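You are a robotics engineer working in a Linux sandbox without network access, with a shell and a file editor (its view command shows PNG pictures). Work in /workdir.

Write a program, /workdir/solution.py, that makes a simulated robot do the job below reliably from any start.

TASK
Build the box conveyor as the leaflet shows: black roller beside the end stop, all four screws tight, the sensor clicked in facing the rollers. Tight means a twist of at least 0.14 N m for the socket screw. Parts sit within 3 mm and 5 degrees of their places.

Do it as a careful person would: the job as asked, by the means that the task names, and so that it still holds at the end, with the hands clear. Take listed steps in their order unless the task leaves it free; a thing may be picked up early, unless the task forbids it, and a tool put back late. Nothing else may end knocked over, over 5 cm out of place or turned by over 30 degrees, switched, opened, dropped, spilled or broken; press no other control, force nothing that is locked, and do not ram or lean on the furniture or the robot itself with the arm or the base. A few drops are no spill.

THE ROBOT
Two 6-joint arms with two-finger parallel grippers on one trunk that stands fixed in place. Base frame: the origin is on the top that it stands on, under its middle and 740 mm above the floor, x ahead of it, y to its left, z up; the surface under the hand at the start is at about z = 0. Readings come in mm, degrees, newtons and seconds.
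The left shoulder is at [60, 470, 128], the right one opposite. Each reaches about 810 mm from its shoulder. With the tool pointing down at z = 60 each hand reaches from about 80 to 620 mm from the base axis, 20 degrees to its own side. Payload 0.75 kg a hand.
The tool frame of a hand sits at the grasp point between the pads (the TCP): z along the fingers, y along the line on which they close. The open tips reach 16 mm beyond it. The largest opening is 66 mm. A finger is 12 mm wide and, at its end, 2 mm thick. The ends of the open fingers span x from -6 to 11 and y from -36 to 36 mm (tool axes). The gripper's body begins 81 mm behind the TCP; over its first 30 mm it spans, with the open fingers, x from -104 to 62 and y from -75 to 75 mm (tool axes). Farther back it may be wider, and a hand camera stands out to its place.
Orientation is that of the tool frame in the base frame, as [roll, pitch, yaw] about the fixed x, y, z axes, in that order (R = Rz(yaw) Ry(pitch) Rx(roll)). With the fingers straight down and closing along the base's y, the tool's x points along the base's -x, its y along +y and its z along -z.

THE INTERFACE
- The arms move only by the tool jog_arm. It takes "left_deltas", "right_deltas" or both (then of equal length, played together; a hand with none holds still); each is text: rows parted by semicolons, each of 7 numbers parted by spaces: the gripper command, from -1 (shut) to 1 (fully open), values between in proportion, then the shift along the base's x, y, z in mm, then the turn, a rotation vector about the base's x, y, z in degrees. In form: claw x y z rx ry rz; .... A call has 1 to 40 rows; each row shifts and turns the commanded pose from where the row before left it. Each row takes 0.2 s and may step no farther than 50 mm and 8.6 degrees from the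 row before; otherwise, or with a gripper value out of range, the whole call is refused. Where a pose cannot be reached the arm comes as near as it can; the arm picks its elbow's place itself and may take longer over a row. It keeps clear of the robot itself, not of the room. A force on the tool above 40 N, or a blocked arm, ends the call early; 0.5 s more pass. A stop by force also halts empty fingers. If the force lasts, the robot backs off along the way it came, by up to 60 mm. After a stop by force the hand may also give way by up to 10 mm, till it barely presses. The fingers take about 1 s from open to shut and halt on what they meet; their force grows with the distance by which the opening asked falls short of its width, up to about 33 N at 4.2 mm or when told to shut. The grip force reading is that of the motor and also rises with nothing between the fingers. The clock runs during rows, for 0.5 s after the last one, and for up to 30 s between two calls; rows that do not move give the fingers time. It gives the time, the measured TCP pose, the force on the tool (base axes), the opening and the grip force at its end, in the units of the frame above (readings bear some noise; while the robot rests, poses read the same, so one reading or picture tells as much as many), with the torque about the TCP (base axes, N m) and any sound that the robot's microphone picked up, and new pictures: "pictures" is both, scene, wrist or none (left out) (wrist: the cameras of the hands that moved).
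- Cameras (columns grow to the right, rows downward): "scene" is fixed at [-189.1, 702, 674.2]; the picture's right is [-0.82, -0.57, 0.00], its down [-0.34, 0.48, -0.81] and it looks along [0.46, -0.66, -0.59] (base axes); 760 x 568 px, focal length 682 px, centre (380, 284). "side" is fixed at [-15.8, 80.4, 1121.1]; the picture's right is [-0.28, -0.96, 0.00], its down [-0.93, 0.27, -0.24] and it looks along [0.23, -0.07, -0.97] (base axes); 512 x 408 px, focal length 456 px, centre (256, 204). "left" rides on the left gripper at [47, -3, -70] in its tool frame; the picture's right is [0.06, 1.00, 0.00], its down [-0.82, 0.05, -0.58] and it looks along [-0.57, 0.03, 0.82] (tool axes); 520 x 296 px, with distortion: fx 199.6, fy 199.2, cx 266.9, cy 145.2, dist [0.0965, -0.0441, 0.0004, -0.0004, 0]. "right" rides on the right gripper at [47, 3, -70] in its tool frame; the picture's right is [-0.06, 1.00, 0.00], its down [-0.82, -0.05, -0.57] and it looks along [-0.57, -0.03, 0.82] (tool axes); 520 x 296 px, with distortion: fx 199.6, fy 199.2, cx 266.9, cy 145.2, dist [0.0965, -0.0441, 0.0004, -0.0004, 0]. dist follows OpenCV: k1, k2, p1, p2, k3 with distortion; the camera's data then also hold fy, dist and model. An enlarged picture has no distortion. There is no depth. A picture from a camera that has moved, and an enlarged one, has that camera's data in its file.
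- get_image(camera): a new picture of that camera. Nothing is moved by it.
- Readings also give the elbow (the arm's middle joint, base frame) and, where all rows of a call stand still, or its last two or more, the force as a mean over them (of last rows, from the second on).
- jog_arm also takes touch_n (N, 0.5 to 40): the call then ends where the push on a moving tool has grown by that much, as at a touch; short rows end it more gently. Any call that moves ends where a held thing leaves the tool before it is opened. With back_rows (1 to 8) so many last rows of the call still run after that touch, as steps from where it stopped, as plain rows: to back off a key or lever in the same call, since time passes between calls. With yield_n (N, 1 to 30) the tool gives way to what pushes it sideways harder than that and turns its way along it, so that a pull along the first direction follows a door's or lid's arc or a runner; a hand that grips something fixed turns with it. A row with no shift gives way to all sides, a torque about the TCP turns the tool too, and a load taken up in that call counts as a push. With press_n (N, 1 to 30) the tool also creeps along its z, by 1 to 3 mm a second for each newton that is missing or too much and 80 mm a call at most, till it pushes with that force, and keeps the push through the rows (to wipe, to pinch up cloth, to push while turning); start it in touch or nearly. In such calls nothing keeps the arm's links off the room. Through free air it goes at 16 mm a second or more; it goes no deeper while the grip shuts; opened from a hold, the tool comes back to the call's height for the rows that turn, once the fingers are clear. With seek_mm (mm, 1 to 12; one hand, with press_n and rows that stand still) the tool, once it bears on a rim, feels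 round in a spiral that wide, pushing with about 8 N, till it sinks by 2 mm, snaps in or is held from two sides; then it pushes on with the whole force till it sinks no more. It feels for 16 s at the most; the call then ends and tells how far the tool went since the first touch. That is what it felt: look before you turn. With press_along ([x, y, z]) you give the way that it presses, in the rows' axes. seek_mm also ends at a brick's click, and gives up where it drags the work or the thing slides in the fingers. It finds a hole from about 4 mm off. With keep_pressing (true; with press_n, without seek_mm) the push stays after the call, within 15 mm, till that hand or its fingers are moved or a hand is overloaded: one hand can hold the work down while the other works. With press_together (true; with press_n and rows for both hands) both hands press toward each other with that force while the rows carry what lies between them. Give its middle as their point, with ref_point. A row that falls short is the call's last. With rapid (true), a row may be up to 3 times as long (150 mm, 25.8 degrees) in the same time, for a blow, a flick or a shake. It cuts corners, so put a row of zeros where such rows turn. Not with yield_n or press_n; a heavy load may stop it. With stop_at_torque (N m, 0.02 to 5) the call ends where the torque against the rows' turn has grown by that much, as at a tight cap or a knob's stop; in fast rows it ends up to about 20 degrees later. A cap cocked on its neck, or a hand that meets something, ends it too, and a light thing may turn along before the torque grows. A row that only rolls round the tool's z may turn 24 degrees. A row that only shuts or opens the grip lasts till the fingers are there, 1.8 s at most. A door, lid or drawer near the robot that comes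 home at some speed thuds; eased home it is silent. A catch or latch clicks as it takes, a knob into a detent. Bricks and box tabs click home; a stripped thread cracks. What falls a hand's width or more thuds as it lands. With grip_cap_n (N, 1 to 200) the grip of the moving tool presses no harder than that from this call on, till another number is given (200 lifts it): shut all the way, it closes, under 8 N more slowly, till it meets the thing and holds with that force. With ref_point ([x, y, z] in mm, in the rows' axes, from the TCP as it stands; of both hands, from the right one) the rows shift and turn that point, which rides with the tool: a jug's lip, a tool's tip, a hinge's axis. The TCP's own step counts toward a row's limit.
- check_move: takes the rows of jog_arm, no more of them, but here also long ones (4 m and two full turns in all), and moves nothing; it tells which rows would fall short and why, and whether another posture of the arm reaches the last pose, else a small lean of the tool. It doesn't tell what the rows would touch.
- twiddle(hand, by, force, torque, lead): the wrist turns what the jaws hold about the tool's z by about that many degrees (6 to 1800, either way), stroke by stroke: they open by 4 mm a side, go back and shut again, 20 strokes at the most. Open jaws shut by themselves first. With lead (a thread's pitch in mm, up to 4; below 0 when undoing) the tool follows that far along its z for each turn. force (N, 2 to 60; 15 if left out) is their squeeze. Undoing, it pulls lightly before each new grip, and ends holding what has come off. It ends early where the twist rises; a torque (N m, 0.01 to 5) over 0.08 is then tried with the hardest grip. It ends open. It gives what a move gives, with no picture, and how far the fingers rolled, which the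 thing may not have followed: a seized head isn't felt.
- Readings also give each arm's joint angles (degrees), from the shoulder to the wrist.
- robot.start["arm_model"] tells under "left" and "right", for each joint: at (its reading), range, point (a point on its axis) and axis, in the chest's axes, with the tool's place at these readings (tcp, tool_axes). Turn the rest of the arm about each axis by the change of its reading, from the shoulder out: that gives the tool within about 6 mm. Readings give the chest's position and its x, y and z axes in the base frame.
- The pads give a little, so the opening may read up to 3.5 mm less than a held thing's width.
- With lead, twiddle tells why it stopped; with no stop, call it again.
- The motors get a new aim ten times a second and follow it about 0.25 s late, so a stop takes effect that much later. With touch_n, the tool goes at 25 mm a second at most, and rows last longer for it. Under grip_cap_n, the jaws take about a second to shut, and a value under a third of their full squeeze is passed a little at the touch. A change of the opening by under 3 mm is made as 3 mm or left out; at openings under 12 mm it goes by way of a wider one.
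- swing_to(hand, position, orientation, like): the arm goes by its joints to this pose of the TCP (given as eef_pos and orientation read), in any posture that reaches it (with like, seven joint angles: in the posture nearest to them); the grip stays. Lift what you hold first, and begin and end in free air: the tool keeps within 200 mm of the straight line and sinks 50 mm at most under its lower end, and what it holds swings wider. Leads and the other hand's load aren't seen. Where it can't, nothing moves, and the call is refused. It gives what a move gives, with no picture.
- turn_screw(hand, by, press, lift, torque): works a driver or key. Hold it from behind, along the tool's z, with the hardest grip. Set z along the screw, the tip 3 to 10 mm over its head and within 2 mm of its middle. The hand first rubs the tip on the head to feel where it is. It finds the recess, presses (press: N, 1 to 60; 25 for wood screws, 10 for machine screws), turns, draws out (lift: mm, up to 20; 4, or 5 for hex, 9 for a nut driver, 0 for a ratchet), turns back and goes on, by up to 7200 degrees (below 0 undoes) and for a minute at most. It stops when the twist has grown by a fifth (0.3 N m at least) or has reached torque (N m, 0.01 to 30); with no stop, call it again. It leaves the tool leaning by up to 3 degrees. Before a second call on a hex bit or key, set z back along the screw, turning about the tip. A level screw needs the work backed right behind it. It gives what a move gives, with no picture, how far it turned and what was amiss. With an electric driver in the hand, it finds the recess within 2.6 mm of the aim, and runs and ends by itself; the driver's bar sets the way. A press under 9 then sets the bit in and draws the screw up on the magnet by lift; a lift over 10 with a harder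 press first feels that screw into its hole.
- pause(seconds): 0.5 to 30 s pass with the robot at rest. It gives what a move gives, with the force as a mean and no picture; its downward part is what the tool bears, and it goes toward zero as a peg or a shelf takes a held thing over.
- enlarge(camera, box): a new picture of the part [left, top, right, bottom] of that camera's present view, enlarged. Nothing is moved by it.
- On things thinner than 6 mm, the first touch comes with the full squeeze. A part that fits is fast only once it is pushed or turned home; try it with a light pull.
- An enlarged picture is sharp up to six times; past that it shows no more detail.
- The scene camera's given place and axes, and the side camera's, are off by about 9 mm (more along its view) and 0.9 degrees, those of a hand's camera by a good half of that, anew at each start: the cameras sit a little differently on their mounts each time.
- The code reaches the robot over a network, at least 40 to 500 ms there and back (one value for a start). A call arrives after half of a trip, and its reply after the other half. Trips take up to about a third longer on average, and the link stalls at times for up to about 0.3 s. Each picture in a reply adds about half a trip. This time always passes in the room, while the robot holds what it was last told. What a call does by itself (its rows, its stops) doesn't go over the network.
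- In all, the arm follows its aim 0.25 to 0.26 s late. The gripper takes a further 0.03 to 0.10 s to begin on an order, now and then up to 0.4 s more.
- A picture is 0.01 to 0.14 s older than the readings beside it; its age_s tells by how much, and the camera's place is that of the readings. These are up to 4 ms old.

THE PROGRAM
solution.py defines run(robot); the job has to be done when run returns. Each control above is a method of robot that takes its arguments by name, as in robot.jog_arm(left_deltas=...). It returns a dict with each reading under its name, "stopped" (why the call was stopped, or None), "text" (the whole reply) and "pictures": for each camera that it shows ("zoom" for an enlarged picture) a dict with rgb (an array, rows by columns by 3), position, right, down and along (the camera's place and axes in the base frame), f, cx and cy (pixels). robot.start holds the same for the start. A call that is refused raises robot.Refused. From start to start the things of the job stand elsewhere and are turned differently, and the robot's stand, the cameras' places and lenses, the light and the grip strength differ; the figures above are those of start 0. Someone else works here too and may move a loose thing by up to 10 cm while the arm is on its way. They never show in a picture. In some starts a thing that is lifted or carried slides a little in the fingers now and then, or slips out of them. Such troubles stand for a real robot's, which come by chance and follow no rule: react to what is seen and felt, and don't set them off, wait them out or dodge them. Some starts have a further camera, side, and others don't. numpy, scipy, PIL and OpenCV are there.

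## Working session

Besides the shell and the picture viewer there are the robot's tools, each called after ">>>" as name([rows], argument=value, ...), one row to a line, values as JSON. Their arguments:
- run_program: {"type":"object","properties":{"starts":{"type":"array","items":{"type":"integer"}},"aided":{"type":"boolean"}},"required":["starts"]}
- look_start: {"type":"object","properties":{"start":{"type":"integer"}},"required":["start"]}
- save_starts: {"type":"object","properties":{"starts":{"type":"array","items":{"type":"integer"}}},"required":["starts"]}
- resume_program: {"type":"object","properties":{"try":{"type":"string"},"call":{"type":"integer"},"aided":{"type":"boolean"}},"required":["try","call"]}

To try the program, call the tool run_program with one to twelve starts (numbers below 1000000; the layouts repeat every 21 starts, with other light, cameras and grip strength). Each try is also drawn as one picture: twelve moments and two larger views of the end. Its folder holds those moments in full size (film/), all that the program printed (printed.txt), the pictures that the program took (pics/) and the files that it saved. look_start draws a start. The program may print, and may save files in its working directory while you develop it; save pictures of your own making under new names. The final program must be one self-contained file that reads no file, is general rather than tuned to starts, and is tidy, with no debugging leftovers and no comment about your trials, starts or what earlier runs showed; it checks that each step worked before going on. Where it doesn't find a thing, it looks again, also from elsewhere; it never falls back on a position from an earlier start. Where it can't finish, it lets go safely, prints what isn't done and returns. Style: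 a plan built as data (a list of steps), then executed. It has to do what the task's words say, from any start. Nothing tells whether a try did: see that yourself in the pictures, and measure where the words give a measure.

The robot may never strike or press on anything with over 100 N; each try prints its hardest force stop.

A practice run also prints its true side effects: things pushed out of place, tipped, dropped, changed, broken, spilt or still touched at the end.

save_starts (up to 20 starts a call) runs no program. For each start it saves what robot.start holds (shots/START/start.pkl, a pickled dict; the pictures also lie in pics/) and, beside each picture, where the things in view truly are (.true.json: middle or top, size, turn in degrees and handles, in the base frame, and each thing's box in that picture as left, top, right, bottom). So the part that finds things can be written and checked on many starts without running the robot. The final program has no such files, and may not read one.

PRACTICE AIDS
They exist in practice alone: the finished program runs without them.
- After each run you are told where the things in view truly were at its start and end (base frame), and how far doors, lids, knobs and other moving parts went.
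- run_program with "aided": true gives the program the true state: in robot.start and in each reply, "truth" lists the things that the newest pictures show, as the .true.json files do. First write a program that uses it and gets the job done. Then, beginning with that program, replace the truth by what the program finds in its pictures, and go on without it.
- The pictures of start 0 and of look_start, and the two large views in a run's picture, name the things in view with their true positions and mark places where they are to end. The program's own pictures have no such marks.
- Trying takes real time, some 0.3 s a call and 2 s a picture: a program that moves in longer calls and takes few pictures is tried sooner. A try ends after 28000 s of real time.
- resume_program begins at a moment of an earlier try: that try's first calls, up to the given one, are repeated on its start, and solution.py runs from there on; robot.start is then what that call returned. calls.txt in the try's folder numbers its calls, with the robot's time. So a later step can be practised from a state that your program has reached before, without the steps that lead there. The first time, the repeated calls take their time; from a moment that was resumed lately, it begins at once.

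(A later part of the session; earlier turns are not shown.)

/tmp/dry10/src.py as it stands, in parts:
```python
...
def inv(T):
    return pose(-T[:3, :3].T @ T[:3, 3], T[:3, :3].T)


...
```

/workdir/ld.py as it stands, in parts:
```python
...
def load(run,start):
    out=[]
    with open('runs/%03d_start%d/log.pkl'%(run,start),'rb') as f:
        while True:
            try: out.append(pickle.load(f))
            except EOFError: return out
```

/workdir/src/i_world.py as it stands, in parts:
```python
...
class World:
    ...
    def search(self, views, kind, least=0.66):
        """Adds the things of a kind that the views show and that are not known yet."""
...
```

```bash
cd /workdir; ls runs/021_start10; cat runs/021_start10/printed.txt | head -30; grep -n "STEP\|stroke\|gauge" runs/021_start10/notes.txt | cut -c1-190 | head -90
```

```text
calls.txt
film
film.png
log.pkl
notes.txt
pics
printed.txt
solution.py
src.py
state12_0.pkl
state13_120.pkl
state14_215.pkl
state15_336.pkl
state16_368.pkl
state17_477.pkl
state17_478_end.pkl
761 170 182 43 156 3FAIL
1:0 0s STEP 12 tighten screw 1
4:4 599s   gauge screw 4.03 truth [372.0, -90.0, 63.0, 0] fits fra:0.80/626/1.0 scr:0.86/98/1.0 scr:0.86/98/1.0 scr:0.86/98/1.0 scr:0.86/98/1.0
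12:14 618s   stroke 0.00 0.03 truth [(62.0, -70.0)]
13:16 618s   gauge screw 2.88 truth [372.0, -90.0, 62.0, 0] fits fra:0.79/614/1.0 scr:0.85/99/1.0 scr:0.85/99/1.0 scr:0.85/99/1.0 scr:0.54/100/1.0
21:26 637s   stroke -0.05 0.03 truth [(61.0, 2.0)]
22:28 637s   gauge screw 2.00 truth [372.0, -90.0, 61.0, 0] fits fra:0.79/601/1.0 scr:0.84/102/1.0 scr:0.84/102/1.0 scr:0.84/102/1.0 scr:0.39/105/1.0
29:37 655s   stroke 0.06 0.11 truth [(60.0, 72.0)]
30:39 655s   gauge screw 0.95 truth [372.0, -90.0, 60.0, 0] fits fra:0.78/606/1.0 scr:0.84/100/1.0 scr:0.84/100/1.0 scr:0.44/102/1.0 scr:0.47/104/1.0
38:59 684s   stroke 0.11 0.07 0.08 0.09 0.10 0.05 -0.00 0.07 0.02 0.07 0.08 0.02 truth [(59.0, 136.0)]
39:61 684s   gauge screw 0.08 truth [372.0, -90.0, 59.0, 0] fits fra:0.79/596/1.0 scr:0.81/102/1.0 scr:0.81/102/1.0 scr:0.45/105/1.0 scr:0.48/107/1.0
46:80 712s   stroke 0.04 0.02 0.02 0.11 -0.01 0.02 0.06 0.06 0.02 0.06 0.12 0.19 truth [(58.0, -152.0)]
47:82 712s   gauge screw -0.84 truth [372.0, -90.0, 58.0, 0] fits fra:0.79/612/1.0 scr:0.85/98/1.0 scr:0.45/102/1.0 scr:0.49/102/1.0 scr:0.48/102/1.0
55:99 737s   stroke 0.08 0.09 0.09 0.14 0.16 0.30 0.25 0.25 0.15 truth [(58.0, -166.0)]
56:101 737s   gauge screw -0.86 truth [372.0, -90.0, 58.0, 0] fits fra:0.79/608/1.0 scr:0.84/102/1.0 scr:0.84/102/1.0 scr:0.50/106/1.0 scr:0.49/108/1.0
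64:118 762s   stroke 0.09 0.04 0.12 0.16 0.16 0.11 0.24 0.21 0.14 truth [(58.0, -169.0)]
65:120 762s   gauge screw -0.71 truth [372.0, -90.0, 58.0, 0] fits fra:0.80/603/1.0 scr:0.81/100/1.0 scr:0.81/100/1.0 scr:0.49/104/1.0 scr:0.48/105/1.0
66:120 762s STEP 13 set screw 2
145:215 933s STEP 14 tighten screw 2
148:220 948s   gauge screw 4.34 truth [372.0, 160.0, 63.0, 0] fits fra:0.81/375/1.0 scr:0.40/90/1.0 scr:0.84/93/1.0 scr:0.84/93/1.0 scr:0.84/93/1.0
155:229 966s   stroke 0.01 0.01 truth [(62.0, -95.0)]
156:231 966s   gauge screw 3.49 truth [372.0, 160.0, 62.0, 0] fits fra:0.80/335/1.0 scr:0.41/95/1.0 scr:0.83/97/1.0 scr:0.83/97/1.0 scr:0.82/97/1.0
164:241 985s   stroke 0.03 0.04 truth [(61.0, -27.0)]
165:243 985s   gauge screw 2.86 truth [372.0, 160.0, 61.0, 0] fits fra:0.79/349/1.0 scr:0.42/95/1.0 scr:0.83/97/1.0 scr:0.83/97/1.0 scr:0.83/97/1.0
173:253 1004s   stroke -0.01 0.06 truth [(60.0, 42.0)]
174:255 1004s   gauge screw 2.27 truth [372.0, 160.0, 60.0, 0] fits fra:0.77/291/1.0 scr:0.82/98/1.0 scr:0.82/98/1.0 scr:0.82/98/1.0 scr:0.82/98/1.0
182:265 1024s   stroke 0.01 0.06 truth [(59.0, 113.0)]
183:267 1024s   gauge screw 0.84 truth [372.0, 160.0, 59.0, 0] fits fra:0.78/339/1.0 scr:0.83/97/1.0 scr:0.83/97/1.0 scr:0.83/97/1.0 scr:0.46/102/1.0
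191:280 1043s   stroke 0.07 0.05 0.07 0.08 0.18 truth [(59.0, 0.0)]
192:282 1043s   gauge screw 0.48 truth [372.0, 160.0, 59.0, 0] fits fra:0.78/334/1.0 scr:0.84/97/1.0 scr:0.84/97/1.0 scr:0.84/97/1.0 scr:0.46/102/1.0
200:299 1068s   stroke 0.19 0.18 0.15 0.17 0.14 0.15 0.13 0.17 0.14 truth [(58.0, -70.0)]
201:301 1068s   gauge screw 0.07 truth [372.0, 160.0, 58.0, 0] fits fra:0.78/362/1.0 scr:0.83/97/1.0 scr:0.82/97/1.0 scr:0.52/99/1.0 scr:0.46/103/1.0
207:316 1090s   stroke 0.05 0.16 0.12 0.15 0.10 0.10 0.15 0.14 0.14 truth [(58.0, -132.0)]
208:318 1090s   gauge screw -0.15 truth [372.0, 160.0, 58.0, 0] fits fra:0.77/286/1.0 scr:0.83/97/1.0 scr:0.83/97/1.0 scr:0.45/98/1.0 scr:0.44/102/1.0
215:334 1115s   stroke 0.14 0.08 0.06 0.13 0.18 0.18 0.20 0.19 0.11 truth [(58.0, -175.0)]
216:336 1115s   gauge screw -0.30 truth [372.0, 160.0, 58.0, 0] fits fra:0.79/363/1.0 scr:0.84/97/1.0 scr:0.85/97/1.0 scr:0.46/99/1.0 scr:0.46/102/1.0
217:336 1115s STEP 15 set screw 3
245:368 1158s STEP 16 tighten screw 3
248:372 1165s   gauge screw 3.82 truth [234.0, -90.0, 63.0, 0] fits fra:0.78/554/1.0 scr:0.83/97/1.0 scr:0.83/97/1.0 scr:0.83/97/1.0 scr:0.83/97/1.0
256:382 1184s   stroke 0.06 0.02 truth [(62.0, 59.0)]
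257:384 1184s   gauge screw 2.75 truth [234.0, -90.0, 62.0, 0] fits fra:0.77/546/1.0 scr:0.83/102/1.0 scr:0.83/102/1.0 scr:0.83/102/1.0 scr:0.49/103/1.0
264:393 1202s   stroke -0.01 -0.02 truth [(61.0, 130.0)]
265:395 1202s   gauge screw 2.07 truth [234.0, -90.0, 61.0, 0] fits fra:0.77/532/1.0 scr:0.83/102/1.0 scr:0.83/102/1.0 scr:0.83/102/1.0 scr:0.38/106/1.0
273:405 1220s   stroke -0.05 0.04 truth [(60.0, -159.0)]
274:407 1220s   gauge screw 1.07 truth [234.0, -90.0, 60.0, 0] fits fra:0.77/546/1.0 scr:0.83/102/1.0 scr:0.83/102/1.0 scr:0.46/105/1.0 scr:0.46/107/1.0
281:416 1237s   stroke -0.02 0.05 truth [(59.0, -98.0)]
282:418 1237s   gauge screw -0.12 truth [234.0, -90.0, 59.0, 0] fits fra:0.75/546/1.0 scr:0.84/102/1.0 scr:0.84/102/1.0 scr:0.50/107/1.0 scr:0.50/108/1.0
289:437 1265s   stroke 0.06 0.12 0.06 0.00 0.02 -0.00 0.01 0.01 0.01 0.08 0.13 0.22 truth [(58.0, -32.0)]
290:439 1265s   gauge screw -1.22 truth [234.0, -90.0, 58.0, 0] fits fra:0.72/540/1.0 scr:0.87/64/1.0 scr:0.86/58/1.0 scr:0.51/107/1.0 scr:0.51/107/1.0
298:456 1290s   stroke 0.07 0.12 0.15 0.12 0.09 0.16 0.16 0.19 0.20 truth [(58.0, -47.0)]
299:458 1290s   gauge screw -1.29 truth [234.0, -90.0, 58.0, 0] fits fra:0.72/535/1.0 scr:0.85/81/1.0 scr:0.84/79/1.0 scr:0.53/104/1.0 scr:0.53/105/1.0
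307:475 1314s   stroke 0.18 0.21 0.22 0.10 0.08 0.23 0.14 0.09 0.21 truth [(58.0, -54.0)]
308:477 1314s   gauge screw -1.15 truth [234.0, -90.0, 58.0, 0] fits fra:0.72/548/1.0 scr:0.86/64/1.0 scr:0.86/64/1.0 scr:0.53/109/1.0 scr:0.53/109/1.0
309:477 1314s STEP 17 set screw 4
```

```bash
cd /workdir; cat ld.py; cat > q6.py <<'E'
import sys, numpy as np
from ld import load
from scipy.spatial.transform import Rotation as R
L = load(int(sys.argv[1]), int(sys.argv[2]))
a, b = int(sys.argv[3]), int(sys.argv[4])
aim = {}
for i, (n, k, r) in enumerate(L):
    if n == 'start':
        for s in ('left', 'right'): aim[s] = R.from_euler('xyz', r[s + '_orientation'], degrees=True)
    if n != 'jog_arm' or 'refused' in r: continue
    s = 'left' if 'left_deltas' in k else 'right'
    rows = np.array([[float(v) for v in row.split()] for row in k[s + '_deltas'].split(';')])
    for row in rows: aim[s] = R.from_rotvec(row[4:], degrees=True) * aim[s]
    M = R.from_euler('xyz', r[s + '_orientation'], degrees=True)
    lead = (M.inv() * aim[s]).as_rotvec(degrees=True)
    if a <= i <= b:
        print(i, s[0], 'rows', len(rows), 'claw %.2f' % rows[0, 0], 'roll %.0f' % (M.as_matrix()[:, 2] @ rows[:, 4:].sum(0)), 'lead', np.round(lead, 2), 'tq %.3f' % (-M.as_matrix()[:, 2] @ r[s + '_wrist_torque']), 'z %.1f' % r[s + '_eef_pos'][2], 'gap %.1f' % r[s + '_finger_gap'], 'F', np.round(r[s + '_ft_force'], 0), 'q7', r[s + '_joint angles'][6])
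E
python3 q6.py 21 10 62 118
```

```text
import pickle
def load(run,start):
    out=[]
    with open('runs/%03d_start%d/log.pkl'%(run,start),'rb') as f:
        while True:
            try: out.append(pickle.load(f))
            except EOFError: return out
62 r rows 2 claw -0.21 roll 0 lead [-2.66  0.1  -0.32] tq 0.005 z 82.9 gap 25.9 F [-1. -1.  4.] q7 -148.6
63 r rows 1 claw -0.21 roll 0 lead [-2.26  0.74 -0.37] tq -0.062 z 82.8 gap 25.9 F [-8. -8. -0.] q7 -148.6
64 r rows 2 claw -0.21 roll -0 lead [-2.51  0.55 -0.51] tq 0.003 z 79.1 gap 25.9 F [2. 4. 6.] q7 -148.6
65 r rows 1 claw -1.00 roll 0 lead [-2.71  0.55 -0.61] tq -0.031 z 78.0 gap 12.2 F [3. 4. 8.] q7 -148.7
66 r rows 2 claw -1.00 roll 24 lead [-2.67  0.3   0.37] tq 0.039 z 77.7 gap 12.2 F [1. 4. 8.] q7 -125.6
67 r rows 2 claw -1.00 roll 24 lead [-2.8   0.16  0.59] tq 0.019 z 77.8 gap 12.2 F [5. 8. 6.] q7 -101.8
68 r rows 2 claw -1.00 roll 24 lead [-2.93  0.09  0.23] tq 0.020 z 77.7 gap 12.2 F [ 7. 10.  8.] q7 -77.5
69 r rows 2 claw -1.00 roll 24 lead [-3.    0.1   0.55] tq 0.108 z 77.7 gap 12.2 F [4. 6. 4.] q7 -53.8
70 r rows 2 claw -1.00 roll 24 lead [-3.    0.23  0.52] tq -0.013 z 77.8 gap 12.2 F [6. 8. 3.] q7 -29.9
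71 r rows 2 claw -1.00 roll 24 lead [-2.89  0.19  0.28] tq 0.018 z 77.7 gap 12.2 F [13. 17.  8.] q7 -5.6
72 r rows 2 claw -1.00 roll 24 lead [-2.93  0.17  0.24] tq 0.056 z 77.8 gap 12.2 F [9. 9. 4.] q7 18.4
73 r rows 2 claw -1.00 roll 24 lead [-3.03  0.13  0.73] tq 0.063 z 77.8 gap 12.2 F [13. 15. 10.] q7 42.0
74 r rows 2 claw -1.00 roll 24 lead [-3.01  0.16  0.36] tq 0.018 z 77.9 gap 12.2 F [8. 9. 7.] q7 66.3
75 r rows 2 claw -1.00 roll 24 lead [-3.06  0.11  0.42] tq 0.059 z 77.7 gap 12.2 F [-2. -4.  1.] q7 90.2
76 r rows 2 claw -1.00 roll 24 lead [-3.22  0.19  0.77] tq 0.116 z 77.8 gap 12.2 F [2. 2. 5.] q7 113.9
77 r rows 2 claw -1.00 roll 24 lead [-3.17  0.34  0.79] tq 0.193 z 77.9 gap 12.2 F [2. 2. 7.] q7 137.9
78 r rows 1 claw -0.21 roll 0 lead [-2.92  0.43 -0.3 ] tq -0.021 z 77.9 gap 25.9 F [3. 3. 5.] q7 139.0
79 r rows 3 claw -0.21 roll 0 lead [-5.12  2.27 -0.08] tq -0.013 z 91.7 gap 26.3 F [ 0.  1. -9.] q7 139.0
80 r rows 15 claw -0.21 roll -288 lead [-1.68  2.   -0.87] tq -0.070 z 97.6 gap 26.3 F [11. 14.  0.] q7 -148.3
83 r rows 3 claw -0.21 roll -1 lead [-2.52  0.26 -0.61] tq -0.008 z 84.4 gap 26.3 F [2. 2. 6.] q7 -148.8
84 r rows 2 claw -0.21 roll 1 lead [-1.39  2.46  0.09] tq 0.043 z 82.6 gap 26.3 F [10. 12. -3.] q7 -148.8
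85 r rows 1 claw -0.21 roll 0 lead [-1.54  2.25  0.18] tq 0.011 z 83.5 gap 26.3 F [14. 18. -0.] q7 -148.6
86 r rows 4 claw -0.21 roll -1 lead [-2.98  0.23 -0.5 ] tq -0.023 z 77.5 gap 25.9 F [ 1.  1. 10.] q7 -148.5
87 r rows 1 claw -1.00 roll 0 lead [-2.88  0.13 -0.51] tq -0.056 z 77.6 gap 11.8 F [ 1. -0. 10.] q7 -148.5
88 r rows 3 claw -1.00 roll 8 lead [-2.77  0.12  0.28] tq 0.081 z 77.6 gap 11.8 F [-1. -3.  9.] q7 -141.1
89 r rows 3 claw -1.00 roll 8 lead [-2.78  0.    0.47] tq 0.094 z 77.7 gap 11.5 F [-0. -1. 11.] q7 -133.3
90 r rows 3 claw -1.00 roll 8 lead [-2.83 -0.05  0.47] tq 0.091 z 77.7 gap 11.5 F [-2. -2. 10.] q7 -125.2
91 r rows 3 claw -1.00 roll 8 lead [-2.84 -0.07  0.48] tq 0.145 z 77.7 gap 11.5 F [ 1.  4. 12.] q7 -117.0
92 r rows 3 claw -1.00 roll 8 lead [-3.03 -0.07  0.7 ] tq 0.164 z 77.8 gap 11.8 F [ 2.  4. 10.] q7 -109.2
93 r rows 3 claw -1.00 roll 8 lead [-3.22 -0.16  1.31] tq 0.304 z 77.7 gap 11.8 F [-1.  0.  7.] q7 -101.8
94 r rows 3 claw -1.00 roll 8 lead [-3.44 -0.09  1.13] tq 0.253 z 77.6 gap 11.8 F [ 5.  8. 11.] q7 -93.7
95 r rows 3 claw -1.00 roll 8 lead [-3.67 -0.    1.05] tq 0.251 z 77.7 gap 12.2 F [2. 4. 6.] q7 -85.7
96 r rows 3 claw -1.00 roll 8 lead [-3.8   0.1   0.87] tq 0.155 z 77.8 gap 12.2 F [-2. -4.  3.] q7 -77.6
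97 r rows 1 claw -0.21 roll 0 lead [-3.83  0.   -0.13] tq -0.036 z 78.0 gap 25.5 F [ 6.  7. 10.] q7 -76.6
98 r rows 3 claw -0.21 roll 0 lead [ 0.   -0.82  0.25] tq 0.008 z 90.6 gap 26.3 F [ 1.  0. -8.] q7 -76.6
99 r rows 4 claw -0.21 roll -72 lead [-1.5   2.47 -0.41] tq 0.005 z 92.7 gap 26.3 F [ 4.  6. -5.] q7 -148.0
102 r rows 2 claw -0.21 roll -0 lead [-2.79 -0.08 -0.41] tq -0.001 z 84.6 gap 26.3 F [1. 2. 6.] q7 -148.5
103 r rows 1 claw -0.21 roll -0 lead [-2.74 -0.06 -0.49] tq 0.005 z 83.4 gap 26.3 F [1. 1. 5.] q7 -148.5
104 r rows 1 claw -0.21 roll -0 lead [-2.76  0.07 -0.56] tq 0.012 z 82.8 gap 26.3 F [0. 2. 6.] q7 -148.6
105 r rows 3 claw -0.21 roll -0 lead [-2.75  0.1  -0.47] tq 0.001 z 77.5 gap 25.5 F [ 4.  7. 15.] q7 -148.7
106 r rows 1 claw -1.00 roll 0 lead [-2.97 -0.04  0.02] tq 0.022 z 77.5 gap 12.2 F [-2. -0. 11.] q7 -149.2
107 r rows 3 claw -1.00 roll 8 lead [-2.98 -0.05  0.41] tq 0.090 z 77.5 gap 12.2 F [ 6.  7. 13.] q7 -141.6
108 r rows 3 claw -1.00 roll 8 lead [-3.13 -0.18  0.5 ] tq 0.044 z 77.6 gap 11.8 F [ 3.  6. 11.] q7 -133.6
109 r rows 3 claw -1.00 roll 8 lead [-3.23 -0.15  0.51] tq 0.120 z 77.7 gap 11.8 F [-1. -0.  7.] q7 -125.7
110 r rows 3 claw -1.00 roll 8 lead [-3.31  0.    0.83] tq 0.162 z 77.5 gap 11.5 F [-0.  1.  7.] q7 -118.0
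111 r rows 3 claw -1.00 roll 8 lead [-3.44 -0.1   0.93] tq 0.160 z 77.6 gap 11.5 F [ 5.  8. 10.] q7 -110.2
112 r rows 3 claw -1.00 roll 8 lead [-3.63 -0.05  0.85] tq 0.115 z 77.7 gap 11.5 F [10. 14. 14.] q7 -102.1
113 r rows 3 claw -1.00 roll 8 lead [-3.73  0.01  1.07] tq 0.235 z 77.7 gap 11.8 F [-2. -3.  4.] q7 -94.3
114 r rows 3 claw -1.00 roll 8 lead [-3.72  0.11  1.18] tq 0.209 z 77.8 gap 12.2 F [5. 7. 8.] q7 -86.4
115 r rows 3 claw -1.00 roll 8 lead [-3.68  0.13  0.8 ] tq 0.138 z 77.8 gap 12.2 F [2. 3. 6.] q7 -78.2
116 r rows 1 claw -0.21 roll 0 lead [-3.94  0.14  0.1 ] tq 0.089 z 78.1 gap 25.5 F [6. 9. 9.] q7 -77.5
117 r rows 3 claw -0.21 roll -0 lead [ 0.08 -0.75 -0.24] tq -0.023 z 91.6 gap 26.3 F [ 1.  1. -8.] q7 -77.4
118 r rows 4 claw -0.21 roll -72 lead [-1.53  2.58 -0.38] tq 0.028 z 95.1 gap 26.3 F [ 4.  8. -4.] q7 -149.2
```

```bash
cd /workdir; for s in r l; do python3 q6.py 21 10 0 480 | awk -v s=$s '$2==s' | python3 -c "
import sys,re,numpy as np
A=[]
for l in sys.stdin:
    m=re.search(r'claw (\S+) roll (\S+) lead \[(.*)\] tq (\S+)',l)
    if abs(float(m[2]))>5 and abs(float(m[2]))<300 and int(l.split()[0])>0: A.append((float(m[1]),float(m[2]),float(m[3].split()[2]),float(m[4]),int(l.split()[0])))
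A=np.array(A)
for lo,hi in ((0,120),(215,336),(368,480)):
    B=A[(A[:,4]>lo)&(A[:,4]<=hi)&(A[:,0]<-0.9)]
    if len(B)>5:
        p=np.polyfit(B[:,2],B[:,3],1); print('$s',lo,len(B),p,np.std(B[:,3]-np.polyval(p,B[:,2])))
"; done; python3 q6.py 21 10 405 480 | cut -c1-110
```

```text
r 0 48 [ 0.20356999 -0.02021051] 0.04608094495553595
r 368 38 [ 0.18818869 -0.01730878] 0.06690798077351816
l 215 40 [0.06735763 0.05460262] 0.05415910816043429
405 r rows 15 claw -0.21 roll -290 lead [-1.71  1.91 -0.71] tq -0.038 z 96.0 gap 25.5 F [ 4. 10. -3.] q7 -143.
408 r rows 2 claw -0.21 roll -1 lead [-2.94  0.2  -0.52] tq -0.022 z 86.1 gap 25.5 F [1. 2. 6.] q7 -143.9
409 r rows 1 claw -0.21 roll 1 lead [-2.91  0.01 -0.01] tq 0.021 z 84.5 gap 25.5 F [-0.  1.  6.] q7 -144.2
410 r rows 2 claw -0.21 roll -0 lead [-3.2   0.13 -0.09] tq -0.020 z 78.0 gap 25.5 F [1. 2. 6.] q7 -143.9
411 r rows 1 claw -1.00 roll 0 lead [-3.1   0.23 -0.08] tq -0.058 z 77.5 gap 11.8 F [ -4. -11.   2.] q7 -143.9
412 r rows 8 claw -1.00 roll 145 lead [-3.17  0.61  0.33] tq -0.025 z 77.6 gap 11.8 F [0. 0. 0.] q7 0.8
413 r rows 8 claw -1.00 roll 145 lead [-3.12  0.15  0.13] tq 0.051 z 77.3 gap 11.8 F [2. 1. 7.] q7 145.8
414 r rows 1 claw -0.21 roll 0 lead [-3.14  0.27 -0.16] tq 0.014 z 77.4 gap 25.5 F [-2. -5.  2.] q7 146.2
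415 r rows 3 claw -0.21 roll 0 lead [-4.61  2.23  0.06] tq -0.020 z 90.3 gap 25.9 F [ 1.  1. -8.] q7 146.2
416 r rows 15 claw -0.21 roll -290 lead [-1.81  1.83 -0.61] tq 0.036 z 94.2 gap 25.9 F [ 4. 13. -2.] q7 -142.9
419 r rows 2 claw -0.21 roll -0 lead [-3.   -0.03 -0.27] tq -0.030 z 84.7 gap 25.9 F [0. 2. 6.] q7 -143.7
420 r rows 2 claw -0.21 roll 0 lead [-2.37  0.52  0.06] tq -0.010 z 83.1 gap 25.9 F [ -7. -13.  -0.] q7 -143.8
421 r rows 3 claw -0.21 roll -0 lead [-2.88  0.13  0.01] tq 0.001 z 78.0 gap 25.9 F [0. 2. 6.] q7 -144.1
422 r rows 1 claw -1.00 roll 0 lead [-2.98  0.23  0.01] tq -0.054 z 77.3 gap 12.2 F [-4. -8.  3.] q7 -144.1
423 r rows 2 claw -1.00 roll 24 lead [-3.    0.08  0.71] tq 0.061 z 77.3 gap 12.2 F [-0. -2.  6.] q7 -120.7
424 r rows 2 claw -1.00 roll 24 lead [-3.18  0.06  0.74] tq 0.123 z 77.4 gap 12.2 F [-2. -2.  4.] q7 -96.7
425 r rows 2 claw -1.00 roll 24 lead [-3.26  0.22  0.38] tq 0.058 z 77.2 gap 11.8 F [-0.  0.  4.] q7 -72.4
426 r rows 2 claw -1.00 roll 24 lead [-3.27  0.27  0.5 ] tq 0.004 z 77.3 gap 11.8 F [-1.  1.  0.] q7 -48.6
427 r rows 2 claw -1.00 roll 24 lead [-3.18  0.37  0.68] tq 0.021 z 77.4 gap 11.8 F [1. 6. 5.] q7 -24.8
428 r rows 2 claw -1.00 roll 24 lead [-3.16  0.39  0.44] tq -0.002 z 77.4 gap 11.8 F [-0. -4. -1.] q7 -0.5
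429 r rows 2 claw -1.00 roll 24 lead [-2.97  0.33  0.6 ] tq 0.014 z 77.3 gap 11.8 F [0. 1. 4.] q7 23.2
430 r rows 2 claw -1.00 roll 24 lead [-3.04  0.31  0.59] tq 0.009 z 77.3 gap 11.8 F [3. 6. 8.] q7 47.2
431 r rows 2 claw -1.00 roll 24 lead [-3.04  0.25  0.52] tq 0.005 z 77.5 gap 11.8 F [3. 6. 9.] q7 71.3
432 r rows 2 claw -1.00 roll 24 lead [-3.04  0.19  0.47] tq 0.082 z 77.5 gap 11.8 F [2. 2. 6.] q7 95.3
433 r rows 2 claw -1.00 roll 24 lead [-3.06  0.14  0.61] tq 0.127 z 77.3 gap 11.8 F [2. 2. 7.] q7 119.2
434 r rows 2 claw -1.00 roll 24 lead [-3.17  0.12  0.92] tq 0.220 z 77.2 gap 11.8 F [-1. -4.  0.] q7 142.8
435 r rows 1 claw -0.21 roll 0 lead [-3.21  0.41 -0.26] tq -0.009 z 77.3 gap 25.9 F [-1. -3.  3.] q7 144.1
436 r rows 3 claw -0.21 roll 0 lead [-4.84  2.24  0.02] tq -0.012 z 91.4 gap 25.9 F [ 0.  1. -8.] q7 144.0
437 r rows 15 claw -0.21 roll -288 lead [-1.73  2.08 -0.61] tq -0.070 z 94.1 gap 25.9 F [ 4.  9. -4.] q7 -143.
440 r rows 2 claw -0.21 roll -1 lead [-3.2   0.27 -0.63] tq -0.041 z 83.5 gap 25.9 F [0. 2. 6.] q7 -143.6
441 r rows 2 claw -0.21 roll 1 lead [-1.96  1.97  0.01] tq -0.032 z 83.5 gap 25.9 F [ 6. 16. -3.] q7 -143.5
442 r rows 2 claw -0.21 roll 0 lead [-2.96  0.39 -0.08] tq 0.053 z 83.2 gap 25.9 F [-4. -7.  1.] q7 -143.2
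443 r rows 4 claw -0.21 roll -1 lead [-2.92  0.1  -0.84] tq -0.027 z 77.5 gap 25.2 F [ 2.  6. 16.] q7 -143.2
444 r rows 1 claw -1.00 roll 0 lead [-3.12 -0.12 -0.66] tq -0.094 z 77.5 gap 12.2 F [-1. -3.  9.] q7 -143.3
445 r rows 3 claw -1.00 roll 8 lead [-3.11 -0.17  0.34] tq 0.070 z 77.5 gap 12.2 F [-1. -4.  9.] q7 -136.1
446 r rows 3 claw -1.00 roll 8 lead [-3.2  -0.08  0.25] tq 0.116 z 77.2 gap 11.8 F [-2. -1. 10.] q7 -128.0
447 r rows 3 claw -1.00 roll 8 lead [-3.36  0.01  0.66] tq 0.152 z 77.4 gap 11.8 F [-2. -2.  8.] q7 -120.4
448 r rows 3 claw -1.00 roll 8 lead [-3.46 -0.03  0.67] tq 0.116 z 77.4 gap 11.5 F [-1.  1.  8.] q7 -112.5
449 r rows 3 claw -1.00 roll 8 lead [-3.63 -0.24  0.67] tq 0.085 z 77.6 gap 11.5 F [ 3.  8. 12.] q7 -104.3
450 r rows 3 claw -1.00 roll 8 lead [-3.78 -0.13  0.6 ] tq 0.163 z 77.6 gap 11.5 F [1. 2. 4.] q7 -96.3
451 r rows 3 claw -1.00 roll 8 lead [-3.82 -0.    0.72] tq 0.157 z 77.5 gap 11.8 F [-1. -3.  5.] q7 -88.3
452 r rows 3 claw -1.00 roll 8 lead [-3.78  0.05  0.94] tq 0.187 z 77.5 gap 11.8 F [0. 2. 4.] q7 -80.5
453 r rows 3 claw -1.00 roll 8 lead [-3.84  0.22  1.06] tq 0.202 z 77.6 gap 12.2 F [0. 5. 7.] q7 -72.7
454 r rows 1 claw -0.21 roll 0 lead [-3.86  0.22 -0.14] tq -0.006 z 77.5 gap 25.5 F [3. 5. 9.] q7 -71.6
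455 r rows 3 claw -0.21 roll 0 lead [-0.21 -0.81 -0.06] tq -0.002 z 92.3 gap 26.3 F [-0.  0. -8.] q7 -71.6
456 r rows 4 claw -0.21 roll -72 lead [-1.7   1.95 -0.54] tq 0.056 z 95.3 gap 26.3 F [ 6. 15. -1.] q7 -143.1
459 r rows 2 claw -0.21 roll -0 lead [-2.78  0.09 -0.18] tq -0.041 z 83.4 gap 26.3 F [0. 2. 6.] q7 -143.4
460 r rows 2 claw -0.21 roll 0 lead [-1.77  1.77  0.09] tq 0.021 z 83.9 gap 26.3 F [ 6. 15. -3.] q7 -143.7
461 r rows 2 claw -0.21 roll -0 lead [-2.84  0.13  0.05] tq 0.057 z 84.3 gap 26.3 F [ 0. -1.  4.] q7 -143.7
462 r rows 4 claw -0.21 roll -0 lead [-2.95 -0.07  0.12] tq 0.054 z 77.3 gap 25.5 F [ 1.  3. 15.] q7 -143.5
463 r rows 1 claw -1.00 roll 0 lead [-3.03 -0.12 -0.48] tq -0.015 z 77.4 gap 11.8 F [-1. -1. 10.] q7 -143.0
464 r rows 3 claw -1.00 roll 8 lead [-3.03 -0.19  0.51] tq 0.179 z 77.3 gap 11.8 F [ 1. -0. 11.] q7 -135.9
465 r rows 3 claw -1.00 roll 8 lead [-3.05 -0.16  0.82] tq 0.210 z 77.3 gap 12.2 F [-2. -4.  8.] q7 -128.1
466 r rows 3 claw -1.00 roll 8 lead [-3.2  -0.05  0.73] tq 0.224 z 77.2 gap 12.2 F [-2. -0. 10.] q7 -120.0
467 r rows 3 claw -1.00 roll 8 lead [-3.4  -0.09  0.34] tq 0.104 z 77.2 gap 11.8 F [-1. -0.  9.] q7 -111.6
468 r rows 3 claw -1.00 roll 8 lead [-3.61 -0.14  0.65] tq 0.080 z 77.5 gap 11.8 F [ 1.  4. 10.] q7 -103.9
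469 r rows 3 claw -1.00 roll 8 lead [-3.8  -0.05  0.87] tq 0.229 z 77.6 gap 11.5 F [-1. -2.  5.] q7 -96.3
470 r rows 3 claw -1.00 roll 8 lead [-3.95  0.07  0.69] tq 0.135 z 77.6 gap 11.5 F [1. 0. 5.] q7 -88.0
471 r rows 3 claw -1.00 roll 8 lead [-4.01  0.12  0.61] tq 0.089 z 77.6 gap 11.8 F [ 3.  9. 10.] q7 -79.9
472 r rows 3 claw -1.00 roll 8 lead [-4.11  0.19  0.82] tq 0.211 z 77.5 gap 11.8 F [ 6. 13. 12.] q7 -72.1
473 r rows 1 claw -0.21 roll 0 lead [-3.75 -0.01 -0.18] tq 0.070 z 77.5 gap 25.5 F [1. 3. 7.] q7 -71.1
474 r rows 3 claw -0.21 roll 0 lead [-0.37 -0.88 -0.03] tq -0.010 z 91.1 gap 25.9 F [ 1.  1. -9.] q7 -71.1
475 r rows 4 claw -0.21 roll -72 lead [-1.6   2.23 -0.37] tq 0.024 z 93.5 gap 25.9 F [ 2.  5. -7.] q7 -142.7
478 r rows 3 claw -0.21 roll 1 lead [-1.65  2.15  0.17] tq 0.060 z 122.6 gap 25.9 F [ 1.  2. -9.] q7 -143.0
```

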